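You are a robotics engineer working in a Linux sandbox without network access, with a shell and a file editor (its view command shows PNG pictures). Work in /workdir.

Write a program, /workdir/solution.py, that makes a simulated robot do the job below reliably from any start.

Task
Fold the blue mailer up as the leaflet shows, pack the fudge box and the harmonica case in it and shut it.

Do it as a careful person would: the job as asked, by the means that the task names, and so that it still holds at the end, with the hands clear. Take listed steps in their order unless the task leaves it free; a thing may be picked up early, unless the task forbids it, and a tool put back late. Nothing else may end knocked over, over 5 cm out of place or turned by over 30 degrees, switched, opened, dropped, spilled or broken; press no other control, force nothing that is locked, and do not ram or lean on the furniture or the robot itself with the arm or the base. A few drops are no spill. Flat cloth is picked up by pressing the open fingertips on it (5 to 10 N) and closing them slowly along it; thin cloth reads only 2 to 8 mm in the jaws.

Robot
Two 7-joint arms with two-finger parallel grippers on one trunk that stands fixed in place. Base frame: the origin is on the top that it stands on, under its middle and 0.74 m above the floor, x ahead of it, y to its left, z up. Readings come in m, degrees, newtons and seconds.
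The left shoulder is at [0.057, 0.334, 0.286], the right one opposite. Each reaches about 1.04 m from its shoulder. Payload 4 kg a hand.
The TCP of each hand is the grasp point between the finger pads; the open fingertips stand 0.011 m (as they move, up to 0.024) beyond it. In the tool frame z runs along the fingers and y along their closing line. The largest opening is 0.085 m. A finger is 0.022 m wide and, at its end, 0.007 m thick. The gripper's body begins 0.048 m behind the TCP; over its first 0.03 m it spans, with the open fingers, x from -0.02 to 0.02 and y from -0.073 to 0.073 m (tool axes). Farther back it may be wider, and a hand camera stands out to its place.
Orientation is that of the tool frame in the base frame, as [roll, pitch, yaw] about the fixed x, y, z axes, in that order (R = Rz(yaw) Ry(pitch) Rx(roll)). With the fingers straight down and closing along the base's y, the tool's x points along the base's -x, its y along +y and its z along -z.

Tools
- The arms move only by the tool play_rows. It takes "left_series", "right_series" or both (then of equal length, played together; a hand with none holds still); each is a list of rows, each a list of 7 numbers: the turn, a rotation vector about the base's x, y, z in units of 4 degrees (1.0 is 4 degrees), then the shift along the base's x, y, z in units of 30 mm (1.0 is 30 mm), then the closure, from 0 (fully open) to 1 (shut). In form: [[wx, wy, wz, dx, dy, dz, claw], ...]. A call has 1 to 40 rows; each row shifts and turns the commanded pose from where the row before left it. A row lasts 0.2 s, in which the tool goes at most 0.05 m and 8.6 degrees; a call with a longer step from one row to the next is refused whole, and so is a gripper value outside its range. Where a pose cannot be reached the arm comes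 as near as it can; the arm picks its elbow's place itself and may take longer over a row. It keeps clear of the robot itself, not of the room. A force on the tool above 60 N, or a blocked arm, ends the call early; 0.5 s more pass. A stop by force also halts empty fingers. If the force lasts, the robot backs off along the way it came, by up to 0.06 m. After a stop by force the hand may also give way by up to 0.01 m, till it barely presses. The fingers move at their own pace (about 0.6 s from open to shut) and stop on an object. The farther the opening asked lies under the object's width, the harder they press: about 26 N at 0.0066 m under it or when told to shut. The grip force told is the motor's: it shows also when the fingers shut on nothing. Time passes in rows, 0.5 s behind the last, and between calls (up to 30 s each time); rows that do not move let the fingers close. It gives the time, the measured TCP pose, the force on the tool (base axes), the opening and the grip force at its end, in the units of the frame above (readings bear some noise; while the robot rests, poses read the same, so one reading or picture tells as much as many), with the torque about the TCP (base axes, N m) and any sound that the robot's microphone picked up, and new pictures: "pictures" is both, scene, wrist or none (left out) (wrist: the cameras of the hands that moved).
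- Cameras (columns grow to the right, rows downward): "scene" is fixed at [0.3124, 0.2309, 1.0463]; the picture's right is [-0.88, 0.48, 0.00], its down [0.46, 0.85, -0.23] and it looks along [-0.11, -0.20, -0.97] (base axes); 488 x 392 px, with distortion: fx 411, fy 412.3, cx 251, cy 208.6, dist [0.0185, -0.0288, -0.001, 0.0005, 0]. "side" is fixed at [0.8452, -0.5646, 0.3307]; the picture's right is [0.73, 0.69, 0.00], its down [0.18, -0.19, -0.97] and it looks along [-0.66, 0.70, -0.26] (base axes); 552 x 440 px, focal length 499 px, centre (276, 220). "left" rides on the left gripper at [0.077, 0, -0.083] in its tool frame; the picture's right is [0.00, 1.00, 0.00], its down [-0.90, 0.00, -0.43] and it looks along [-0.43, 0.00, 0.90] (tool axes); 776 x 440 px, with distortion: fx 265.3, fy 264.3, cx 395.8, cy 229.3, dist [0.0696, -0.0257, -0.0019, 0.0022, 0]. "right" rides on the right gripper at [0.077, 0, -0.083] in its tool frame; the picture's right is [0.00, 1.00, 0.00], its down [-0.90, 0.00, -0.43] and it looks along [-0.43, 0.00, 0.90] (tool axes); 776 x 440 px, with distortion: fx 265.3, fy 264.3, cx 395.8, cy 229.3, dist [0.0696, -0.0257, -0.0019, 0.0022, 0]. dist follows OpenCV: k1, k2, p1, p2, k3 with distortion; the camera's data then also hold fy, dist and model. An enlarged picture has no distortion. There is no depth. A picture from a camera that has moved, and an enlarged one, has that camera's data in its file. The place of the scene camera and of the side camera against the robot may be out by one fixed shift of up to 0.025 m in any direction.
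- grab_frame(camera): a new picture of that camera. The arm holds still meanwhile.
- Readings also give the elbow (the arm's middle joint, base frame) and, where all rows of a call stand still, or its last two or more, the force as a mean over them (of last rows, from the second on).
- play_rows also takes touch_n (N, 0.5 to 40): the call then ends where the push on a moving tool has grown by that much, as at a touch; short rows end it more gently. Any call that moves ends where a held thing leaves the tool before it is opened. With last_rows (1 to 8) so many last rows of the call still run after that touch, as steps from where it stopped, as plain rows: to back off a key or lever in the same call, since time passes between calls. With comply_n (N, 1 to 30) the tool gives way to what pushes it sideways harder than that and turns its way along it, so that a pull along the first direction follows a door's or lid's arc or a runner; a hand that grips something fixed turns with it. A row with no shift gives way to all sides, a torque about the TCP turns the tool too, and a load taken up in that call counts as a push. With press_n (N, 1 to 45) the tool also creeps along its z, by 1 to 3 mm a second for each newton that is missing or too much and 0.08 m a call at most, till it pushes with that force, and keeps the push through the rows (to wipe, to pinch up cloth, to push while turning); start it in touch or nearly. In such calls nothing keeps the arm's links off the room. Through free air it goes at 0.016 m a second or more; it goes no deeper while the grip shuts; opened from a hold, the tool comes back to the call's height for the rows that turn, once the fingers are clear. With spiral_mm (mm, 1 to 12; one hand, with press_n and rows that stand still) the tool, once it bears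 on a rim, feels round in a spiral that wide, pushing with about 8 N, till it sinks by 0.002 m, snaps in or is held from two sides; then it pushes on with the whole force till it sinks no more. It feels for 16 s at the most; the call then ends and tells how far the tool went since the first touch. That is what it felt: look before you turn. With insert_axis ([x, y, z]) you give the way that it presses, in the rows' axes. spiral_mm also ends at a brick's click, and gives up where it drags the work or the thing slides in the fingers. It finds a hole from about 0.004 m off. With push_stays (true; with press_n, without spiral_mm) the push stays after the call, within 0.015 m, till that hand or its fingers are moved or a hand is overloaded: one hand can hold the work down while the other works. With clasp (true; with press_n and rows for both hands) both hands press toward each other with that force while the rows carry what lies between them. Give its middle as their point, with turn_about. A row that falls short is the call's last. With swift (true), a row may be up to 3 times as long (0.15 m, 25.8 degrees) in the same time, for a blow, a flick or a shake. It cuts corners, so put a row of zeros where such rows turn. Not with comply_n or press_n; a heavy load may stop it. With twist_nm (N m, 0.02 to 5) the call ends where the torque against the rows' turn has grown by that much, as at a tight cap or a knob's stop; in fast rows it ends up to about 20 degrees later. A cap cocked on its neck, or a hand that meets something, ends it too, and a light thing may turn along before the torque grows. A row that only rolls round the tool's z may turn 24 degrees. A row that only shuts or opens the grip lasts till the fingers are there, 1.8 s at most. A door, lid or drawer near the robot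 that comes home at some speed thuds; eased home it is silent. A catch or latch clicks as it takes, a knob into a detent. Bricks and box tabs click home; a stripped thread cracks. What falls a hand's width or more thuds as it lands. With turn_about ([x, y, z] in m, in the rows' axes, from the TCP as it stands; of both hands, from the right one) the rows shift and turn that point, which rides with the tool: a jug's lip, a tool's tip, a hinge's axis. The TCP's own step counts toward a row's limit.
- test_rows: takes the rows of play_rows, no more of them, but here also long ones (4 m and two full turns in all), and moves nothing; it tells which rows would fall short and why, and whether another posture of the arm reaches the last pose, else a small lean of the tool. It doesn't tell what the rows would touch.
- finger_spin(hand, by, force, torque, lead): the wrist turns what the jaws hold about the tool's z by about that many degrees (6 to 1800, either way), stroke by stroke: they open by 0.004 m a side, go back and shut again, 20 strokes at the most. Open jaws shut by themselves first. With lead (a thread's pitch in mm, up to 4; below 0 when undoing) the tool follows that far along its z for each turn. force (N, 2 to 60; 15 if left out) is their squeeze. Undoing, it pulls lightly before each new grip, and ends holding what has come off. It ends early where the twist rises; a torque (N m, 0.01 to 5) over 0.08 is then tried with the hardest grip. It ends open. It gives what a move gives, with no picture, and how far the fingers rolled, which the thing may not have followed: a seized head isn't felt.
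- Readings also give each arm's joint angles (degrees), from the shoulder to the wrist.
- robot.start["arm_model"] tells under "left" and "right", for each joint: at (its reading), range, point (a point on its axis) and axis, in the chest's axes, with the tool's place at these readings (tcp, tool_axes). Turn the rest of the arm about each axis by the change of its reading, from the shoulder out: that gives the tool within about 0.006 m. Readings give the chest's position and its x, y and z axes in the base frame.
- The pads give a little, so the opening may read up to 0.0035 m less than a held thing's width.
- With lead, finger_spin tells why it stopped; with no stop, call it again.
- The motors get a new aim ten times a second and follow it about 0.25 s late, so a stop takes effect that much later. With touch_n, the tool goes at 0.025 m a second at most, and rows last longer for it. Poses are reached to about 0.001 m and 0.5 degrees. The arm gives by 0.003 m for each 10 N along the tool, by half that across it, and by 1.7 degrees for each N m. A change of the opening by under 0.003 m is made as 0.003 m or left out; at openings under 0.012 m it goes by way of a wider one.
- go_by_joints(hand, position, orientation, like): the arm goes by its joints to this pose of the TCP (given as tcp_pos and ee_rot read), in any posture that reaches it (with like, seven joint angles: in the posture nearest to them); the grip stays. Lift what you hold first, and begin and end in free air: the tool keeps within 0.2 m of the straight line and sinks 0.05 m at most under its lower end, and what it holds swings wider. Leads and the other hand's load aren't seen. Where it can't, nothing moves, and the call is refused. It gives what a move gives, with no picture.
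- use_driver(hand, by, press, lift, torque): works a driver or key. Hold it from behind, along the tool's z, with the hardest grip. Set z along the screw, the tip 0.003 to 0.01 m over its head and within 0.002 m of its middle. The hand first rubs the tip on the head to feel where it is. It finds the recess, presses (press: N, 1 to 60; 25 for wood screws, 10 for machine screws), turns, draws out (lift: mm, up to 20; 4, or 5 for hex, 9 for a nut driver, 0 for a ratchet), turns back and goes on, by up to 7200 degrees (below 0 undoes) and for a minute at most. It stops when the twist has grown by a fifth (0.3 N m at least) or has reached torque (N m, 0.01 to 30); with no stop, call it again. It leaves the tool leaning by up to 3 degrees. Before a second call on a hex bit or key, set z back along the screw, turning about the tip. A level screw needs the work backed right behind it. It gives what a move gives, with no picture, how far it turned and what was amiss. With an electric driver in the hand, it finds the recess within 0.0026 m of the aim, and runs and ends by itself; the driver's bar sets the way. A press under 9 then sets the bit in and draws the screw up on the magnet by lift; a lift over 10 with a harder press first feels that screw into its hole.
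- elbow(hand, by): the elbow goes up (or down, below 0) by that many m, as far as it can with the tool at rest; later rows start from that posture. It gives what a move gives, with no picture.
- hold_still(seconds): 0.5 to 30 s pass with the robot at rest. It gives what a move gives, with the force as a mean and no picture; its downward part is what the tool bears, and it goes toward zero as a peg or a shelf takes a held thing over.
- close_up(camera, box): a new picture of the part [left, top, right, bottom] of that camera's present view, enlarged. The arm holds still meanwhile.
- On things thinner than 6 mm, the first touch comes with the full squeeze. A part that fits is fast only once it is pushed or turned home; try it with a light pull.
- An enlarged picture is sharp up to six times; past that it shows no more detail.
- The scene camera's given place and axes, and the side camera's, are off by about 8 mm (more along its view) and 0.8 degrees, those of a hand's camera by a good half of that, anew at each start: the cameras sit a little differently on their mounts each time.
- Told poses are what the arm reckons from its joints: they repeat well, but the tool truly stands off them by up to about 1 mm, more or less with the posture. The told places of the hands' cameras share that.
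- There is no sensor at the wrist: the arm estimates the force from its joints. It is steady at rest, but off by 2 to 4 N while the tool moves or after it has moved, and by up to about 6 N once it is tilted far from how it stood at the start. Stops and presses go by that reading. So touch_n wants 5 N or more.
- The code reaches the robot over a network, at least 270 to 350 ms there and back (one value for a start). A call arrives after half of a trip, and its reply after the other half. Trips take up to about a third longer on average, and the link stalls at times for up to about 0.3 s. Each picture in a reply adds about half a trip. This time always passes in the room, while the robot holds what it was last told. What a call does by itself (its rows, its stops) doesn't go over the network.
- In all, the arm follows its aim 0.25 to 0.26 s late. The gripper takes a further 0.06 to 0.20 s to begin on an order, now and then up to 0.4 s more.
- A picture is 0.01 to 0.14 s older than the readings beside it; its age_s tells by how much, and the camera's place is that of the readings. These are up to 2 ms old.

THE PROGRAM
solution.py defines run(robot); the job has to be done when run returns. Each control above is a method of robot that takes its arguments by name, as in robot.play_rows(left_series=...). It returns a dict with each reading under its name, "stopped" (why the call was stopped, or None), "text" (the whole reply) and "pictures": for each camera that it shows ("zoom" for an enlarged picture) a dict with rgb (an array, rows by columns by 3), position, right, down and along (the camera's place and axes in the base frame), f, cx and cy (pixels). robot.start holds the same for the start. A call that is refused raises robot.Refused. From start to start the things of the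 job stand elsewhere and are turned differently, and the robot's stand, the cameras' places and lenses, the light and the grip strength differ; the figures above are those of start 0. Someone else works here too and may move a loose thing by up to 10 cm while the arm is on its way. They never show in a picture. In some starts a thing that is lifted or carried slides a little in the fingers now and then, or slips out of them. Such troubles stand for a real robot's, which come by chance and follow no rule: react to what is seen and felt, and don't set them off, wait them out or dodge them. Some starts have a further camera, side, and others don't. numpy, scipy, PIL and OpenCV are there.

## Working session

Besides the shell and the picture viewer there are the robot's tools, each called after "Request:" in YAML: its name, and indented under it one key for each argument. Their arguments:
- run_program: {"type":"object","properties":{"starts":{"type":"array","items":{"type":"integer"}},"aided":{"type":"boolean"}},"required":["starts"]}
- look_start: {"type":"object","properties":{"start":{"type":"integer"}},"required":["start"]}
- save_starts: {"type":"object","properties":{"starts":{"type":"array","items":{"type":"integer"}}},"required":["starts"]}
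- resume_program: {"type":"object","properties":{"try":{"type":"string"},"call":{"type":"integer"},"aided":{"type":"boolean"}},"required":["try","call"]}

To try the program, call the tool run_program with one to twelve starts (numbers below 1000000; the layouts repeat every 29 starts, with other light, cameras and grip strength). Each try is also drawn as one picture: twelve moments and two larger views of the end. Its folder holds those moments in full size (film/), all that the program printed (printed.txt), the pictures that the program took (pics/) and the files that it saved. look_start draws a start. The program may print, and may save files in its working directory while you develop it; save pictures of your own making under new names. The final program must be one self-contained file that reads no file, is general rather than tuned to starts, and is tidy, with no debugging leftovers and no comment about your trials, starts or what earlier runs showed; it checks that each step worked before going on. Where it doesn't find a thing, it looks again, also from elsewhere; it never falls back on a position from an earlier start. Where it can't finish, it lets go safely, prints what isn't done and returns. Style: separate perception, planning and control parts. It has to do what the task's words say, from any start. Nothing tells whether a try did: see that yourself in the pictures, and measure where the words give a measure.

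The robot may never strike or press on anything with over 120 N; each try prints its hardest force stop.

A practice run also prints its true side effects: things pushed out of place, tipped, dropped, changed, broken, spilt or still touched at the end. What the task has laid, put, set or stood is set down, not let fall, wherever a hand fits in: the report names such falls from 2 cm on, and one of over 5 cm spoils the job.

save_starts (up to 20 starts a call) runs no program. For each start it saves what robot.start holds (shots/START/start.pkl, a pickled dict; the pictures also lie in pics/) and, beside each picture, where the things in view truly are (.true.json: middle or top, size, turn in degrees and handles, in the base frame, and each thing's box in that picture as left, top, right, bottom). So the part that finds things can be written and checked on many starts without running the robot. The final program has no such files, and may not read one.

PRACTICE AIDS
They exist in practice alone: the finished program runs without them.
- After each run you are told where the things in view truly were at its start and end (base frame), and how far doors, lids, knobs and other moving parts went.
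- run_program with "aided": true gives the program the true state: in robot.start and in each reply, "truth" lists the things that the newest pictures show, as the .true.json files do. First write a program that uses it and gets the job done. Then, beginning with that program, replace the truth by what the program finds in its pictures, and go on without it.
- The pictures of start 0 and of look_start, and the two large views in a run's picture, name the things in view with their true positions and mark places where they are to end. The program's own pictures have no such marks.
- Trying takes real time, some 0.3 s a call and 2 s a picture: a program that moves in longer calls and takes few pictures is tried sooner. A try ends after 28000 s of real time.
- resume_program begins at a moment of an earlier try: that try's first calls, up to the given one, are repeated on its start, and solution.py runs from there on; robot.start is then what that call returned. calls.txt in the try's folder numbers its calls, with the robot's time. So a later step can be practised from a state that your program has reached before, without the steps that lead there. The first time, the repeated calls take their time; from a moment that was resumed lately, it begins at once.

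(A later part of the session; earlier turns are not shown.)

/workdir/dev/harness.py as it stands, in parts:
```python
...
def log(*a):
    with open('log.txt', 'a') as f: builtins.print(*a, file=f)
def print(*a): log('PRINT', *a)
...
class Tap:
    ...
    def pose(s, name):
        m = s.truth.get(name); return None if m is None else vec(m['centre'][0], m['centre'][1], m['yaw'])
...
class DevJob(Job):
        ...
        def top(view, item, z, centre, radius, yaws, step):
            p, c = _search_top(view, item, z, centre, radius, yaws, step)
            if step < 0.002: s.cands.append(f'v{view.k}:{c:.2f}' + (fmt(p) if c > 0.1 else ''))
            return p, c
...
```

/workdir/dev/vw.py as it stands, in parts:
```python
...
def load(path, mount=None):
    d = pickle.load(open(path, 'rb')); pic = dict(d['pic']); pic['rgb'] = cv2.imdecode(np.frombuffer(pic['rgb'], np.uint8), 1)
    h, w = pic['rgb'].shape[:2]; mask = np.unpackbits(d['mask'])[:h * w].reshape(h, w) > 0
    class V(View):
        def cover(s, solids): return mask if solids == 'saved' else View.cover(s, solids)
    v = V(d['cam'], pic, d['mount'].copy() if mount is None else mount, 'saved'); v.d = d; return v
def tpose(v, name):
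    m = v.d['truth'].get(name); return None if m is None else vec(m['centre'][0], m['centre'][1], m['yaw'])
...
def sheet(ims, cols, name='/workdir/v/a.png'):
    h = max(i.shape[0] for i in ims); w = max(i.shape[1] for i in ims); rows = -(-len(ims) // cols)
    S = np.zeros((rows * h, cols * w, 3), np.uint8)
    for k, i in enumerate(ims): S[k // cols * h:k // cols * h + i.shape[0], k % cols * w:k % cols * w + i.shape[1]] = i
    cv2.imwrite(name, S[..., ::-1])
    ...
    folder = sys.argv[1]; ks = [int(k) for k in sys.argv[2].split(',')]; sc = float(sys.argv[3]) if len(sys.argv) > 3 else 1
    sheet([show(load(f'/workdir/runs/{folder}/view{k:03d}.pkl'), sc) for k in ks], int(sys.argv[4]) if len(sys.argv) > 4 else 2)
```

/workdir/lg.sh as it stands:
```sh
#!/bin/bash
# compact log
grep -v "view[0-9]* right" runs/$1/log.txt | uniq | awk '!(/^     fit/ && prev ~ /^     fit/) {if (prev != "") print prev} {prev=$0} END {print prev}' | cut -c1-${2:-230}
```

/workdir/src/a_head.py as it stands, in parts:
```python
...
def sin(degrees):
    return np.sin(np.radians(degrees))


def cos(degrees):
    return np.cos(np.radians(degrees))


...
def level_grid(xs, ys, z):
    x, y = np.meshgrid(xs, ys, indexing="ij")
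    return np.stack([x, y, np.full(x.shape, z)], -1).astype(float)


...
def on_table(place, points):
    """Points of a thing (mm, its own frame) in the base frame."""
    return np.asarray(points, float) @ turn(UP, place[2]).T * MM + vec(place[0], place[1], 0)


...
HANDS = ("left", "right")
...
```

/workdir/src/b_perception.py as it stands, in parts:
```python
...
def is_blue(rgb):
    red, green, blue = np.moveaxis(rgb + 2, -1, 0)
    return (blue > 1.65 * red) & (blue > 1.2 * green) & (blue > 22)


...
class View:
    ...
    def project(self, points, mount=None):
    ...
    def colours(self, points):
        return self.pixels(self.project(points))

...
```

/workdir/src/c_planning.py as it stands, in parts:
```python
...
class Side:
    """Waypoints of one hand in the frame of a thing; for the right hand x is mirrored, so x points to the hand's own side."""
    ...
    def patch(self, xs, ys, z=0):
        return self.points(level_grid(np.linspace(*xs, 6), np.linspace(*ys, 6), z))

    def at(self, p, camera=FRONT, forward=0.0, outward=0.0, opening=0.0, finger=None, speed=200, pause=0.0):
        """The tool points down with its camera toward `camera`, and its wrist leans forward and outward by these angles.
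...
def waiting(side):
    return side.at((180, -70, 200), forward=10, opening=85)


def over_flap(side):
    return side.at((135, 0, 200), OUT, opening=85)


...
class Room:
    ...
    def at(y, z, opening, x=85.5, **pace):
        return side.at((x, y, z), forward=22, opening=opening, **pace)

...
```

```bash
cd /workdir; for r in runs/055_*; do echo "$(basename $r): $(grep -c 'click' $r/log.txt) $(grep '^== end' $r/log.txt | grep -o ' lid=[0-9-]*\| TF=[0-9]*' | tr -d '\n') $(grep -h 'inside\|stray' $r/log.txt | awk '{printf "%s ",$NF}')"; grep -h "PRINT Tr\|MOVED [fh]" $r/log.txt | cut -c1-170; done; ./lg.sh 055_start66 150 | sed -n '/^== 4/,$p' | head -24;  ./lg.sh 055_start68 150 | sed -n '/^== 7/,$p' | head -22
```

```text
055_start60: 2  1.06 0.81 0.000 0.000 
055_start62: 2  1.09 0.60 0.000 0.000 
PRINT Trouble in laying the blank ready: stopped in row 6 (left hand): the held thing left the tool
055_start64: 2  1.04 0.50 0.000 0.000 
055_start66: 0  
PRINT Trouble in standing the back wall up: the mailer is not where it was
PRINT Trouble in standing the back wall up: the mailer is not where it was
PRINT Trouble in standing the front wall up: the mailer is not where it was
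PRINT Trouble in standing the front wall up: the mailer is not where it was
PRINT Trouble in standing the front wall up: the mailer is not where it was
055_start68: 1  
PRINT Trouble in rolling in the left side wall: the tabs have not clicked
PRINT Trouble in rolling in the left side wall: the mailer is not where it was
PRINT Trouble in rolling in the left side wall: the mailer is not where it was
055_start69: 0  
PRINT Trouble in laying the blank ready: there is no room for the fudge box
PRINT Trouble in laying the blank ready: there is no room for the fudge box
PRINT Trouble in laying the blank ready: there is no room for the fudge box
055_start71: 2  1.15 0.50 0.000 0.000 
055_start74: 2  1.04 0.41 0.000 0.000 
055_start76: 2  1.02 0.30 0.000 0.000 
055_start77: 2  1.08 0.53 0.000 0.000 
055_start80: 2  1.06 1.13 0.000 0.000 
055_start83: 2  1.03 0.95 0.000 0.000 
PRINT Trouble in laying the blank ready: the harmonica case cannot be reached
== 4 standing the front wall up #100 t=326
  #101 t=328 R l[-1,0,0]w85.3 r[-1,0,0]w85.3 M=270,11,2/90/0 
  #102 t=332 R l[-1,0,0]w85.3 r[-4,-1,30]w63.2 M=270,11,2/90/0 
  #104 t=348 L l[-2,0,1]w0.0 r[-3,-1,30]w63.2 M=270,11,2/90/0 FW=83 LFE=-8 RFE=-8
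  #106 view30 left M=270,11,2/90/0 
     fit (311.5,161.2,86.8) share 0.00 err(41.5,150.2,-3.2)
PRINT Trouble in standing the front wall up: the mailer is not where it was
  #109 t=361 R l[-2,0,0]w85.3 r[1,1,-1]w85.3 M=270,11,2/90/0 
  #112 view31 left M=270,11,2/90/0 
     fit (268.7,11.9,90.0) share 0.41 err(-1.3,0.9,0.0)
  #114 t=373 R l[-2,0,0]w85.3 r[-2,-3,33]w63.2 M=270,11,2/90/0 BW=81
  #116 t=388 L l[0,0,0]w0.0 r[-2,-3,33]w63.2 M=269,11,2/90/0 FW=87 LFE=-12 RFE=-12
  #118 view33 left M=269,11,2/90/0 
     fit (307.7,112.8,85.8) share 0.00 err(38.7,101.8,-4.2)
PRINT Trouble in standing the front wall up: the mailer is not where it was
  #121 t=401 R l[-1,-1,0]w85.3 r[1,-1,0]w85.3 M=270,12,2/90/0 
  #124 view34 left M=270,12,2/90/0 
     fit (268.9,12.4,90.2) share 0.42 err(-1.1,0.4,0.2)
  #126 t=414 R l[-1,-1,0]w85.3 r[-3,-2,35]w63.2 M=270,12,2/90/0 
  #128 t=430 L l[-2,0,1]w0.0 r[-3,-2,35]w63.2 M=270,12,2/90/0 
  #130 view36 left M=270,12,2/90/0 
     fit (310.3,155.3,86.2) share 0.40 err(40.3,143.3,-3.8)
PRINT Trouble in standing the front wall up: the mailer is not where it was
  #133 t=443 R l[-2,1,-1]w85.3 r[1,0,0]w85.3 M=270,12,2/90/0 
== 7 rolling in the left side wall #116 t=381
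  #118 t=397 R l[-2,6,33]w63.6 r[2,-5,22]w3.2 M=265,9,2/88/0 FW=90 LBE=86 LFE=88
  #120 t=401 L l[-1,-1,0]w85.2 r[-3,-5,24]w2.8 M=265,10,2/87/0 BW=92 FW=92
  #122 view33 left M=265,10,2/87/0 
     fit (265.5,9.9,86.8) share 1.00 err(0.5,-0.1,-0.2)
  #124 t=421 L l[-1,0,-1]w2.8 r[-3,-4,24]w2.8 M=265,10,2/87/0 RIW=77 ROW=3 RWT=10
  #127 t=441 L l[-2,-7,32]w21.2 r[-3,-4,25]w3.2 M=265,10,2/88/0 BW=70 RBE=90 RFE=90 RIW=121 RLW=5 ROW=90 RWT=44
  #128 t=443 L l[0,2,21]w10.0 r[-3,-4,25]w3.2 M=265,10,2/88/0 RIW=125 RWT=53
  #129 t=446 L l[-1,-8,31]w27.6 r[-2,-3,23]w3.2 M=265,10,2/88/0 RIW=115 RWT=45
  #130 t=448 L l[1,-6,17]w25.2 r[-3,-2,25]w3.2 M=265,11,2/88/0 RIW=118
  #131 t=451 L l[-3,-6,37]w27.6 r[-2,-2,24]w3.2 M=265,11,2/88/0 RIW=114
  #132 t=453 L l[-1,-8,14]w28.0 r[-3,-2,23]w3.2 M=265,11,2/87/0 
  #133 t=456 L l[-1,-4,45]w27.6 r[-3,-2,24]w3.2 M=265,12,2/87/0 
  #134 t=458 L l[-1,-7,17]w27.6 r[-3,-2,25]w3.2 M=265,12,2/87/0 
  #135 t=461 L l[0,-5,47]w27.2 r[-3,-1,23]w3.2 M=265,12,2/87/0 
  #136 t=463 L l[1,-8,17]w27.6 r[-3,-1,22]w3.2 M=265,12,2/87/0 
  #137 t=466 L l[-2,-2,48]w27.2 r[-2,-1,23]w3.2 M=265,12,2/87/0 
  #138 t=468 L l[1,-6,17]w27.2 r[-3,-1,25]w3.2 M=265,12,2/87/0 
  #139 t=471 L l[-1,-3,51]w27.6 r[-3,-1,24]w3.2 M=265,12,1/87/0 
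PRINT Trouble in rolling in the left side wall: the tabs have not clicked
  #140 t=476 L l[0,1,-3]w52.8 r[-3,-1,24]w3.2 M=265,12,2/87/0 RIW=72
  #142 t=482 R l[0,-2,-3]w84.8 r[-3,0,-1]w28.0 M=266,12,2/87/0 FW=84 LFE=83
```

```bash
cd /workdir && ./lg.sh 055_start66 150 | grep "fit\|^==" | head -24; ./lg.sh 055_start68 150 | sed -n '/^== 2/,/^== 7/p' | grep -v "bare\|view"; python3 dev/vw.py 055_start66 29,30,31,36 0.8 2
```

```text
== 0 laying the blank ready #0 t=0
     fit (259.1,55.1,119.5) share 0.92 err(-0.9,0.1,0.5)
     fit (283.5,10.1,116.3) share 0.96 err(-0.5,0.1,0.3)
     fit (288.0,10.8,96.9) share 0.94 err(-1.0,0.8,-0.1)
     fit (288.1,10.8,96.9) share 0.94 err(-0.9,0.8,-0.1)
     fit (288.0,10.8,97.0) share 0.93 err(-1.0,0.8,-0.0)
     fit (289.7,10.9,97.0) share 0.94 err(0.7,0.9,0.0)
== 1 lifting the front wall #53 t=141
== 2 creasing the back wall #57 t=160
     fit (268.0,11.3,90.1) share 0.82 err(-1.0,0.3,0.1)
== 3 standing the back wall up #69 t=200
     fit (310.6,143.2,86.5) share 0.00 err(41.6,132.2,-3.5)
     fit (268.7,11.6,90.1) share 0.40 err(-0.3,0.6,0.1)
     fit (309.3,125.8,85.9) share 0.00 err(39.3,114.8,-4.1)
     fit (268.6,12.0,90.0) share 0.41 err(-1.4,1.0,0.0)
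     fit (272.0,15.1,91.0) share 0.50 err(2.0,4.1,1.0)
== 4 standing the front wall up #100 t=326
     fit (311.5,161.2,86.8) share 0.00 err(41.5,150.2,-3.2)
     fit (268.7,11.9,90.0) share 0.41 err(-1.3,0.9,0.0)
     fit (307.7,112.8,85.8) share 0.00 err(38.7,101.8,-4.2)
     fit (268.9,12.4,90.2) share 0.42 err(-1.1,0.4,0.2)
     fit (310.3,155.3,86.2) share 0.40 err(40.3,143.3,-3.8)
== end #134 t=445 M=270,12,2/90/0 BW=80 FW=87 LBE=-7 LFE=-12 RBE=-7 RFE=-12 {'fudge box': [0.266, -0.321, 0.011], 'harmonica case': [0.283, 0.412, 0.0
== 2 creasing the back wall #72 t=192
  #73 t=199 L l[-2,1,0]w3.2 r[-5,-2,26]w85.6 M=288,8,2/91/0 FW=81
  #74 t=200 R l[-1,2,2]w2.8 r[-2,0,-1]w85.2 M=289,8,2/90/0 
   #75 MOVED blue mailer [0.289, 0.008, 0.002]/90 -> [0.271, 0.011, 0.002]/90/0
  #75 t=201 LR l[3,0,2]w2.8 r[-2,2,-2]w0.0 M=271,11,2/90/0 
  #76 t=203 R l[2,0,4]w2.8 r[-2,-3,32]w0.0 M=270,11,2/90/0 
   #77 MOVED blue mailer [0.27, 0.011, 0.002]/90 -> [0.208, 0.011, 0.055]/91/98
   #78 MOVED blue mailer [0.208, 0.011, 0.055]/91 -> [0.247, 0.012, 0.046]/90/54
  #78 t=214 L l[-2,4,3]w3.2 r[-3,-3,31]w0.0 M=247,12,46/90/54 BW=53 FW=36
  #79 t=218 R l[-2,1,1]w2.8 r[-2,2,-1]w0.0 M=246,10,45/90/53 
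   #80 MOVED blue mailer [0.246, 0.01, 0.045]/90 -> [0.27, 0.01, 0.002]/90/0
  #80 t=222 L l[0,0,5]w2.8 r[-2,2,-1]w0.0 M=270,10,2/90/0 BW=46 FW=80
  #81 t=227 R l[0,0,3]w2.8 r[-6,1,34]w0.0 M=270,10,2/90/0 
  #82 t=230 L l[1,0,-1]w50.0 r[-6,1,33]w0.0 M=270,10,2/90/0 FW=28
     fit (270.1,10.5,89.8) share 1.00 err(0.1,0.5,-0.2)
== 3 standing the back wall up #84 t=232
  #87 t=257 L l[1,1,-1]w0.0 r[-6,1,34]w0.0 M=270,10,2/90/0 BW=83 LBE=-7
     fit (270.2,10.3,89.7) share 1.00 err(0.2,0.3,-0.3)
== 4 standing the front wall up #89 t=260
  #90 t=263 R l[0,-1,1]w85.2 r[-1,1,-2]w85.2 M=270,10,2/90/0 
  #91 t=267 R l[0,-1,1]w85.2 r[-7,0,27]w63.2 M=270,10,2/90/0 
  #93 t=283 L l[-1,0,-1]w0.0 r[-7,0,26]w63.2 M=270,11,2/90/0 FW=83 LFE=-9 RFE=-9
     fit (270.7,10.5,90.0) share 1.00 err(0.7,-0.5,0.0)
== 5 turning in the left ears #95 t=286
     fit (270.2,10.3,89.8) share 1.00 err(0.2,-0.7,-0.2)
  #102 t=326 L l[0,1,-2]w0.0 r[-5,-1,26]w63.2 M=270,11,2/90/0 BW=75 RBE=86 RFE=82
     fit (270.3,10.6,89.7) share 1.00 err(0.3,-0.4,-0.3)
== 6 turning in the right ears #104 t=328
  #105 t=334 L l[-3,3,34]w63.2 r[-5,-1,26]w63.2 M=270,11,2/90/0 
  #107 t=338 R l[0,7,34]w64.0 r[-3,0,0]w85.2 M=270,11,2/90/0 
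     fit (270.1,10.6,89.9) share 1.00 err(0.1,-0.4,-0.1)
  #114 t=379 R l[0,5,34]w63.6 r[-3,1,0]w0.0 M=271,10,2/90/0 FW=76 LBE=88 LFE=83
     fit (270.1,9.9,90.0) share 1.00 err(-0.9,-0.1,0.0)
== 7 rolling in the left side wall #116 t=381
```

View /workdir/v/a.png

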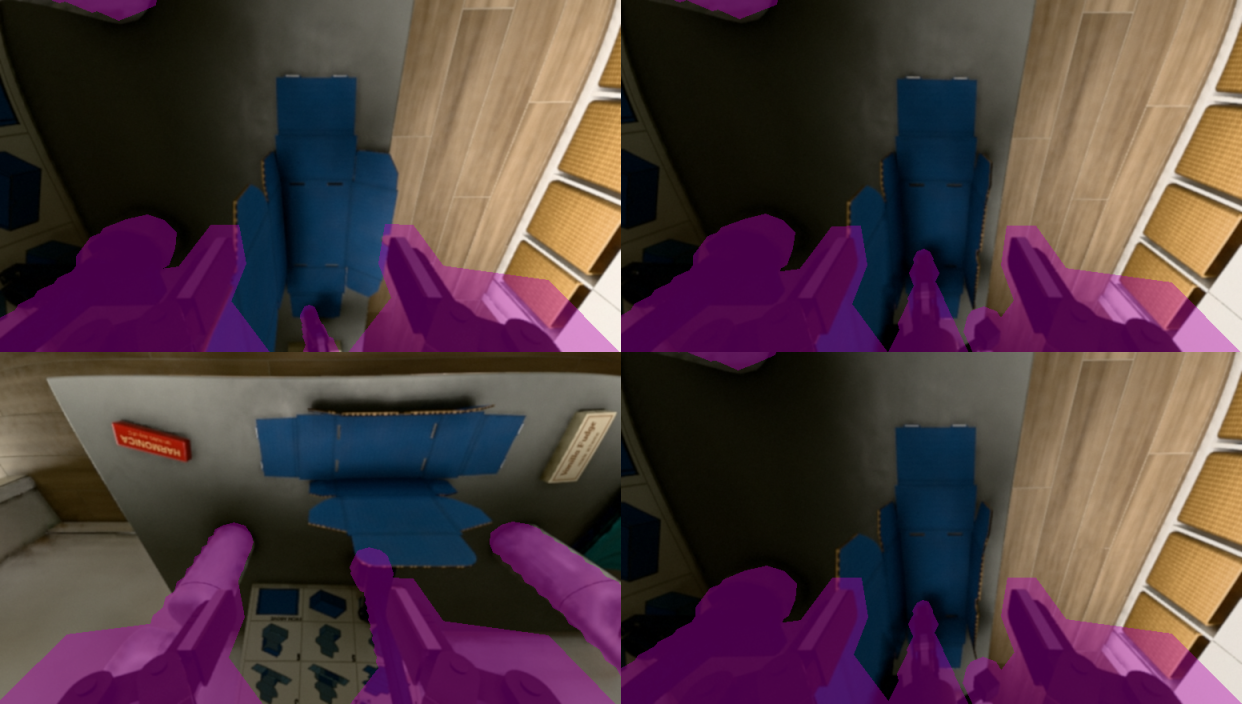

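```bash
cd /workdir && cat > /tmp/dk.py <<'E'
exec(open('/workdir/dev/vw.py').read().split("if __name__")[0])
v=load('/workdir/runs/055_start66/view030.pkl'); M=tpose(v,'blue mailer')
raw=cv2.GaussianBlur(np.asarray(v.picture['rgb'],np.float32),(0,0),.6)
print('gain',np.nanmedian((v.rgb/np.maximum(raw,1))[raw.min(-1)>20],0))
for p in ((190,0,3),(190,40,3),(190,-40,3),(190,60,0),(190,-60,0),(235,0,0),(140,40,3),(140,65,0),(200,120,0)):
    uv=v.project(on_table(M,[p]))[0].round().astype(int); print(p,raw[uv[1]-1:uv[1]+2,uv[0]-1:uv[0]+2].mean((0,1)).round(),v.rgb[uv[1]-1:uv[1]+2,uv[0]-1:uv[0]+2].mean((0,1)).round())
a=(is_blue(v.rgb)*255).astype(np.uint8); b=np.clip(np.nan_to_num(v.rgb)*4,0,255).astype(np.uint8)
sheet([np.dstack([a]*3),b],2)
E
python3 /tmp/dk.py
```

```text
gain [0.963 1.    1.999]
(190, 0, 3) [ 7. 38. 61.] [  7.  38. 121.]
(190, 40, 3) [ 5. 34. 55.] [  5.  34. 111.]
(190, -40, 3) [ 6. 38. 61.] [  6.  38. 122.]
(190, 60, 0) [54. 54. 44.] [52. 54. 87.]
(190, -60, 0) [66. 64. 56.] [ 64.  64. 111.]
(235, 0, 0) [73. 72. 64.] [ 71.  72. 127.]
(140, 40, 3) [ 3. 30. 49.] [ 3. 30. 98.]
(140, 65, 0) [47. 45. 36.] [45. 45. 72.]
(200, 120, 0) [33. 32. 21.] [32. 32. 41.]
```

View /workdir/v/a.png

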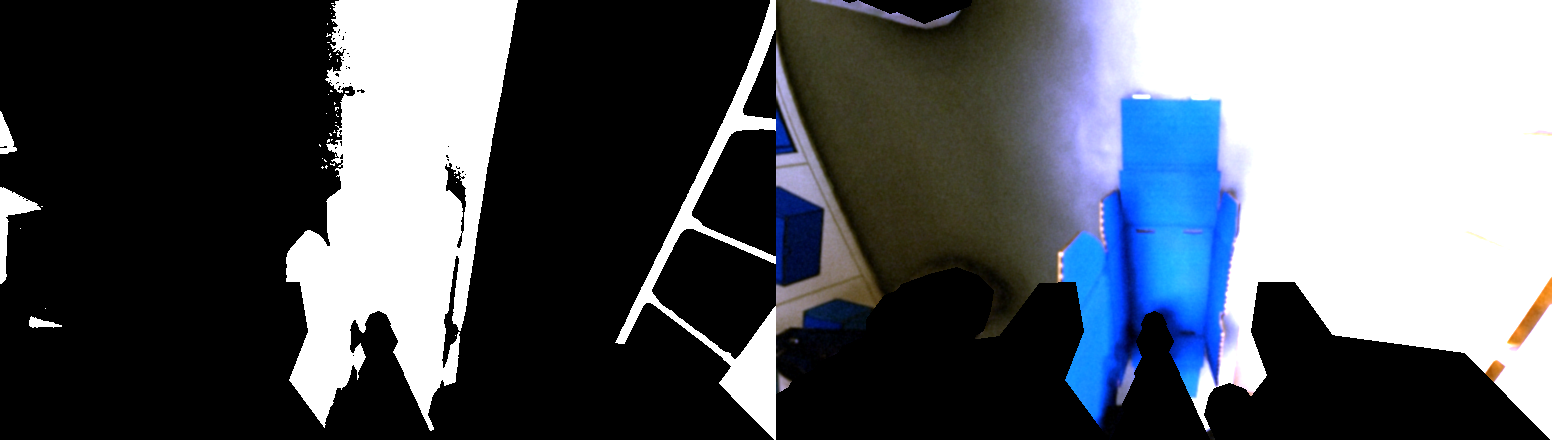

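```bash
cd /workdir && ./lg.sh 055_start69 250 | head -9; ./lg.sh 055_start83 250 | grep -v "view[0-9]* left\|t=" | head -22; python3 dev/vw.py 055_start69 3,4,5,6 0.8 2
```

```text
== 0 laying the blank ready #0 t=0
  #4 view1 left M=164,186,2/82/0 
  #7 view3 left M=164,186,2/82/0 
  #10 view5 left M=164,186,2/82/0 
     fit (164.3,184.9,82.2) share 0.98 err(0.3,-1.1,0.2)
     fudge (24.4,46.4,76.0) err(12.4,182.4,-81.0) v3:0.31(24.4,46.4,76.0) v4:0.20(17.9,-137.0,141.0) v5:0.30(48.8,23.0,33.0) v6:0.25(17.4,-135.3,146.0)
     harmo (226.2,422.9,120.0) err(24.2,-56.1,-18.0) v3:0.22(205.9,470.9,141.0) v4:0.22(226.2,422.9,120.0) v5:0.19(205.7,462.8,152.0) v6:0.10(219.8,-472.3,174.0)
     edge 0.32414986413285163 mounts {'left': [-3.4, -1.1, 1.7, 3.2, -6.7, -7.8], 'right': [3.3, -1.4, -6.5, -0.8, -3.4, 4.1]} q [[33, -3, -8, 121, -1, 62, 49], [39, -3, -2, 121, 0, 62, 49]]
PRINT Trouble in laying the blank ready: there is no room for the fudge box
     fit (210.3,-49.3,81.6) share 0.89 err(0.3,-0.3,-0.4)
     fudge (205.2,-409.1,46.0) err(-0.8,0.9,0.0) v3:0.27(206.6,-410.5,46.0) v4:0.37(205.2,-409.1,46.0) v5:0.07 v6:0.34(205.2,-409.1,46.0)
     harmo (80.0,221.2,40.0) err(0.0,2.2,0.0) v3:0.31(82.6,218.0,41.0) v4:0.28(83.8,215.1,40.0) v5:0.32(80.0,221.2,40.0) v6:0.02
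     edge 0.37365804878909237 mounts {'left': [-0.8, -5.4, 9.1, 6.6, 1.4, 2.6], 'right': [-2.6, 5.2, 18.7, -5.9, -0.4, 0.0]} q [[31, -3, -9, 120, -1, 63, 49], [38, -3, -3, 121, 0, 62, 49]]
   #14 MOVED blue mailer [0.21, -0.049, 0.002]/82 -> [0.285, 0.008, 0.002]/87/0
     fit (284.2,7.6,86.7) share 0.92 err(-0.8,-0.4,-0.3)
   #19 test_rows: every row is in reach
     fudge (205.3,-410.6,46.0) err(-0.7,-0.6,0.0) v9:0.37(205.3,-410.6,46.0)
     fit (284.1,7.5,86.7) share 0.93 err(-0.9,-0.5,-0.3)
   #33 test_rows: right hand would fall short: row 30, 31, 32, 33, 34, 35, 36, 37, 38, 39, 40 (row 30: the arm would meet the robot's body; short by 0.023 m and 5.0 degrees; another posture of the arm reaches the last pose)
   #34 test_rows: right hand would fall short: row 30, 31, 32, 33, 34, 35, 36, 37, 38, 39, 40 (row 30: the arm would meet the robot's body; short by 0.018 m and 4.0 degrees; another posture of the arm reaches the last pose)
   #35 test_rows: right hand would fall short: row 40 (row 40: the arm would meet the other arm; short by 0.021 m and 0.0 degrees; no clear posture reaches the last pose from here; it does with the tool turned by [11.0, 10.0, 2.0] degrees about the b
PRINT Trouble in laying the blank ready: the harmonica case cannot be reached
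     fit (284.2,7.2,86.7) share 0.38 err(-0.8,-0.8,-0.3)
     fit (284.1,9.6,86.7) share 0.85 err(-0.9,1.6,-0.3)
     fudge (263.8,-318.1,4.0) err(-2.2,1.9,0.0) v16:0.33(265.7,-316.9,4.0) v17:0.47(263.8,-318.1,4.0) v18:-0.00 v19:0.35(265.0,-320.0,4.0)
     harmo (81.4,219.5,40.0) err(1.4,0.5,0.0) v16:0.30(82.8,219.4,40.0) v17:0.28(81.9,217.3,39.0) v18:0.32(81.4,219.5,40.0) v19:0.02
     edge 0.37389008598423884 mounts {'left': [-1.1, -0.9, 8.5, -1.4, -0.8, 4.3], 'right': [-4.5, 1.1, 17.9, 2.6, -5.0, -4.2]} q [[41, -3, -1, 121, 0, 63, 49], [29, -3, -13, 120, 0, 62, 49]]
   #56 test_rows: right hand would fall short: row 24, 25, 26, 27, 28, 29, 30, 31, 32, 33, 34, 35, 36, 37, 38, 39, 40 (row 24: the arm would meet the other arm; short by 0.005 m and 2.0 degrees; another posture of the arm reaches the last pose)
   #57 test_rows: right hand would fall short: row 28, 29, 30, 31, 32, 33, 34, 35, 36, 37, 38, 39, 40 (row 28: the arm would meet the robot's body; short by 0.011 m and 0.0 degrees; another posture of the arm reaches the last pose)
   #58 test_rows: right hand would fall short: row 30, 31, 32, 33, 34, 35, 36, 37, 38, 39, 40 (row 30: the arm would meet the robot's body; short by 0.014 m and 3.0 degrees; another posture of the arm reaches the last pose)
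   #59 test_rows: every row is in reach
```

View /workdir/v/a.png

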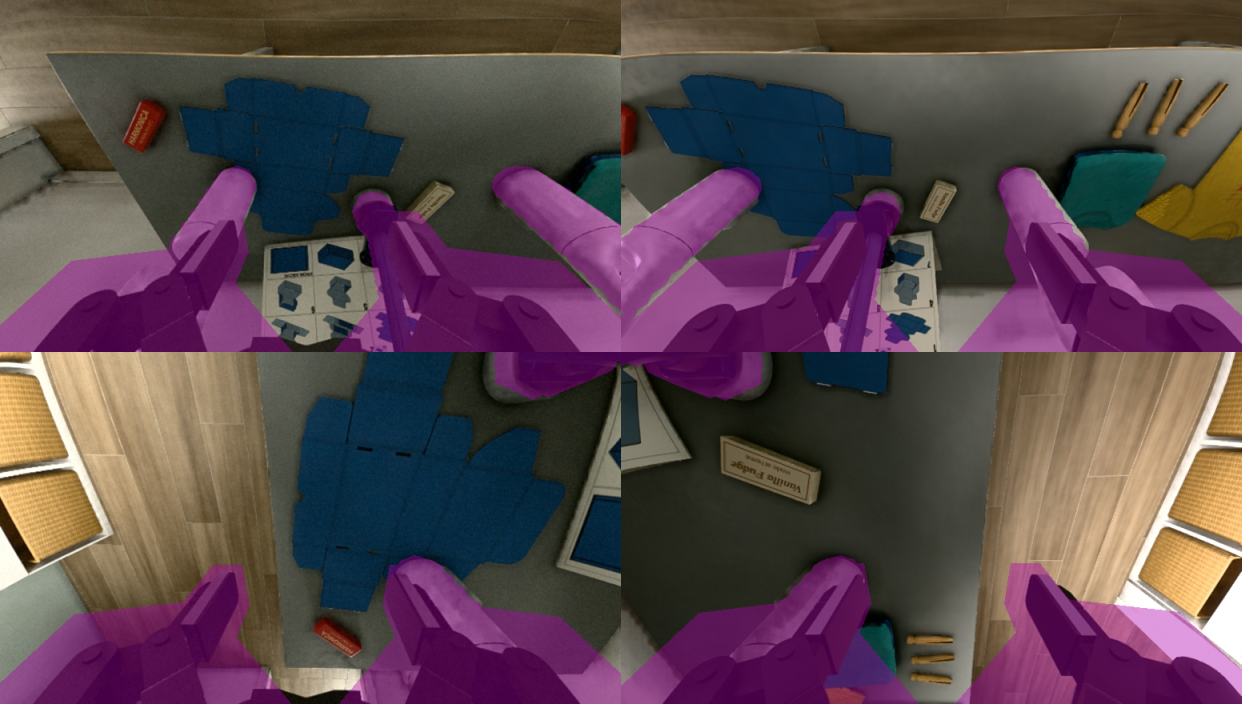

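```bash
cd /workdir && cat > /tmp/st.py <<'E'
exec(open('/workdir/dev/vw.py').read().split("if __name__")[0])
import os
def untoe(rgb):
    lin=((rgb/255+0.055)/1.055)**2.4; lin=np.where(rgb<10.3,rgb/255/12.92,lin)
    m=np.maximum(lin.min(-1,keepdims=True),0); x=np.sqrt(np.minimum(m,0.04)/6.25)
    return lin+x-6.25*x*x
for folder in sorted(glob.glob('/workdir/runs/05[25]_*')):
    out=[]
    for name,k in (('fudge box',4),('fudge box',6),('harmonica case',3)):
        v=load(f'{folder}/view{k:03d}.pkl'); v.d['truth']=load(f'{folder}/view006.pkl').d['truth']
        raw=cv2.GaussianBlur(np.asarray(v.picture['rgb'],np.float32),(0,0),.6); raw[np.isnan(v.rgb)]=np.nan; v.rgb=raw
        T=tpose(v,name); top=np.nanmedian(v.colours(on_table(T,level_grid(np.linspace(-45,45,20),np.linspace(-12,12,8),21))).reshape(-1,3),0)
        a=np.arange(0,360,10); ring=np.nanmedian(v.colours(on_table(T,np.stack([90*cos(a),60*sin(a),0*a],-1)[None])).reshape(-1,3),0)
        if np.isnan(top).any(): out.append('-'); continue
        u,w=untoe(top),untoe(ring)
        out.append(f'{name[0]}{top.round().astype(int).tolist()}/{ring.round().astype(int).tolist()} rb{np.log(u[0]/u[2]):.2f}/{np.log(w[0]/w[2]):.2f} L{u[1]/w[1]:.1f}'.replace(', ',','))
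    print(os.path.basename(folder)[4:],' | '.join(out))
E
python3 /tmp/st.py 2>/dev/null
```

```text
start29 f[253,238,207]/[170,168,164] rb0.43/0.08 L2.1 | f[248,225,196]/[157,156,151] rb0.50/0.07 L2.1 | h[170,51,37]/[130,132,130] rb2.09/0.01 L0.3
start33 f[220,209,182]/[151,156,150] rb0.41/0.01 L1.8 | f[234,222,192]/[157,162,156] rb0.42/0.01 L1.9 | h[189,62,38]/[143,147,140] rb2.27/0.05 L0.3
start38 f[242,224,187]/[166,169,157] rb0.55/0.11 L1.8 | f[221,205,172]/[147,149,139] rb0.52/0.10 L1.9 | h[210,69,37]/[158,154,141] rb2.52/0.23 L0.3
start44 f[226,221,206]/[174,185,190] rb0.20/-0.18 L1.5 | f[231,224,208]/[174,185,188] rb0.22/-0.16 L1.5 | h[224,90,70]/[164,172,174] rb2.04/-0.12 L0.3
start50 f[233,231,212]/[165,179,182] rb0.21/-0.20 L1.7 | f[252,251,235]/[175,191,195] rb0.15/-0.21 L1.8 | h[164,67,44]/[121,129,128] rb1.86/-0.09 L0.4
start53 f[254,250,225]/[225,221,212] rb0.27/0.13 L1.3 | f[253,235,209]/[206,202,193] rb0.41/0.13 L1.4 | h[249,156,126]/[181,172,157] rb1.39/0.29 L0.8
start60 f[252,238,207]/[170,170,165] rb0.42/0.06 L2.0 | f[252,245,212]/[166,167,161] rb0.37/0.06 L2.2 | h[183,70,45]/[137,143,141] rb2.07/-0.06 L0.3
start62 f[201,194,173]/[130,138,139] rb0.31/-0.12 L2.0 | f[206,201,181]/[128,136,137] rb0.27/-0.12 L2.2 | h[210,81,60]/[154,157,152] rb2.08/0.03 L0.3
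start64 f[222,207,183]/[142,146,146] rb0.41/-0.06 L2.0 | f[223,211,188]/[140,146,146] rb0.35/-0.07 L2.1 | h[183,50,34]/[140,147,147] rb2.30/-0.10 L0.2
start66 f[122,111,87]/[57,56,48] rb0.55/0.16 L2.5 | f[122,112,86]/[54,54,44] rb0.55/0.17 L2.7 | h[151,35,15]/[125,121,109] rb2.49/0.24 L0.2
start68 f[210,202,176]/[137,143,140] rb0.37/-0.04 L2.0 | f[203,196,172]/[129,135,132] rb0.35/-0.04 L2.1 | h[211,68,42]/[155,147,135] rb2.43/0.26 L0.3
start69 f[121,108,81]/[47,49,39] rb0.64/0.13 L2.8 | f[105,94,68]/[36,38,28] rb0.61/0.13 L3.0 | h[112,43,20]/[67,67,57] rb1.73/0.17 L0.5
start71 f[254,252,228]/[182,188,186] rb0.24/-0.05 L1.9 | f[255,254,241]/[187,193,191] rb0.12/-0.05 L1.8 | h[182,66,45]/[138,148,148] rb2.04/-0.13 L0.3
start74 f[252,244,209]/[172,178,169] rb0.40/0.03 L1.9 | f[237,224,189]/[153,159,151] rb0.48/0.03 L2.0 | h[187,80,48]/[138,138,127] rb2.04/0.15 L0.4
start76 f[221,214,201]/[140,151,160] rb0.20/-0.26 L2.0 | f[230,226,216]/[142,151,162] rb0.14/-0.26 L2.3 | h[198,66,54]/[150,163,170] rb2.06/-0.25 L0.2
start77 f[242,221,185]/[147,145,136] rb0.57/0.15 L2.4 | f[248,231,194]/[152,150,141] rb0.53/0.15 L2.4 | h[216,84,58]/[169,167,158] rb2.19/0.14 L0.3
start80 f[224,208,184]/[151,153,150] rb0.42/0.02 L1.9 | f[227,210,185]/[154,156,153] rb0.43/0.01 L1.8 | h[191,72,54]/[142,144,141] rb1.99/0.01 L0.3
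start83 f[238,206,164]/[167,156,141] rb0.77/0.32 L1.8 | f[250,224,182]/[166,155,141] rb0.67/0.32 L2.1 | h[198,71,47]/[145,146,140] rb2.20/0.07 L0.3
```

```bash
cd /workdir && sed -i "s/out+=N+\['s%.3f'%max(St)\]\*bool(St)+\['b%.2f'%max(Ba)\]\*bool(Ba)/out+=N+['s%.3f'%max(St+[0]),'b%.2f'%max(Ba+[0])]/" dev/reg.py && cat > /tmp/bl.py <<'E'
exec(open('/workdir/dev/vw.py').read().split("if __name__")[0])
import os,warnings; warnings.simplefilter('ignore')
for folder in sorted(glob.glob('/workdir/runs/05[25]_*')):
    C,W,T=[],[],[]
    for f in sorted(glob.glob(folder+'/view*.pkl'))[::1]:
        d=pickle.load(open(f,'rb'))
        if d['place'] is None or d['cam'] not in HANDS: continue
        side=Side(d['place'],d['cam']); at=lambda pose: np.linalg.norm(d['poses'][d['cam']]['p']-pose.p)<.012
        if at(over_flap(side)) and ('stand' in d['tag'] or 'ears' in d['tag']):
            v=load(f); s=Side(tpose(v,'blue mailer'),v.camera); C.append(v.colours(s.patch((145,215),(-42,42),3)).reshape(-1,3)); T+=[v.colours(s.patch((145,235),ys)).reshape(-1,3) for ys in ((-75,-58),(58,75))]
        if at(waiting(side)) and ('pack' in d['tag'] or 'shut' in d['tag']):
            v=load(f); s=Side(tpose(v,'blue mailer'),v.camera); W+=[v.colours(s.patch((-80,80),(-55.4,-55.4),z)).reshape(-1,3) for z in (5,15,55)]; T.append(v.colours(s.patch((96,110),(-50,50))).reshape(-1,3))
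    o=[]
    for n,A,q in (('flap',C,3),('wall',W,3),('table',T,99)):
        if A: A=np.vstack(A); A=A[np.isfinite(A[:,0])]+2; o.append(f'{n} b/r {np.percentile(A[:,2]/A[:,0],q):.2f} ({np.median(A[:,2]/A[:,0]):.2f}) b/g {np.percentile(A[:,2]/A[:,1],q):.2f} b {np.percentile(A[:,2],3):.0f}')
    print(os.path.basename(folder)[4:],' | '.join(o))
E
python3 /tmp/bl.py
```

```text
start29 flap b/r 1.73 (1.86) b/g 1.34 b 123 | wall b/r 1.27 (1.84) b/g 1.15 b 58 | table b/r 1.03 (1.00) b/g 1.02 b 100
start33 flap b/r 1.73 (1.86) b/g 1.34 b 135 | wall b/r 1.40 (1.81) b/g 1.21 b 64 | table b/r 1.02 (1.00) b/g 1.02 b 92
start38 flap b/r 1.70 (1.83) b/g 1.33 b 134 | table b/r 1.06 (1.00) b/g 1.04 b 144
start44 flap b/r 1.71 (1.84) b/g 1.34 b 147 | wall b/r 1.10 (1.91) b/g 1.07 b 79 | table b/r 1.02 (1.00) b/g 1.02 b 95
start50 
start53 flap b/r 1.77 (1.89) b/g 1.35 b 147 | table b/r 1.07 (1.00) b/g 1.05 b 155
start60 flap b/r 1.76 (1.90) b/g 1.35 b 133 | wall b/r 1.12 (1.83) b/g 1.08 b 61 | table b/r 1.05 (1.00) b/g 1.03 b 107
start62 flap b/r 1.66 (1.85) b/g 1.33 b 119 | wall b/r 1.13 (1.83) b/g 1.09 b 58 | table b/r 1.02 (1.00) b/g 1.02 b 84
start64 flap b/r 1.76 (1.91) b/g 1.35 b 134 | wall b/r 1.20 (1.87) b/g 1.12 b 65 | table b/r 1.02 (1.00) b/g 1.02 b 86
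start66 flap b/r 1.75 (1.87) b/g 1.35 b 73 | table b/r 1.09 (1.01) b/g 1.07 b 75
start68 flap b/r 1.67 (1.87) b/g 1.34 b 120 | table b/r 1.05 (1.00) b/g 1.03 b 139
start69 
start71 flap b/r 1.73 (1.87) b/g 1.35 b 143 | wall b/r 1.31 (1.85) b/g 1.17 b 66 | table b/r 1.02 (1.00) b/g 1.01 b 92
start74 flap b/r 1.77 (1.90) b/g 1.36 b 135 | wall b/r 1.44 (1.89) b/g 1.22 b 67 | table b/r 1.02 (1.00) b/g 1.02 b 88
start76 flap b/r 1.74 (1.88) b/g 1.34 b 138 | wall b/r 1.23 (1.77) b/g 1.14 b 58 | table b/r 1.02 (1.00) b/g 1.02 b 100
start77 flap b/r 1.78 (1.94) b/g 1.35 b 141 | wall b/r 1.12 (1.80) b/g 1.08 b 54 | table b/r 1.03 (1.00) b/g 1.02 b 120
start80 flap b/r 1.73 (1.86) b/g 1.34 b 120 | wall b/r 1.11 (1.84) b/g 1.07 b 53 | table b/r 1.03 (1.00) b/g 1.02 b 100
start83 flap b/r 1.81 (1.92) b/g 1.35 b 123 | wall b/r 1.14 (1.90) b/g 1.09 b 56 | table b/r 1.03 (1.00) b/g 1.02 b 100
```

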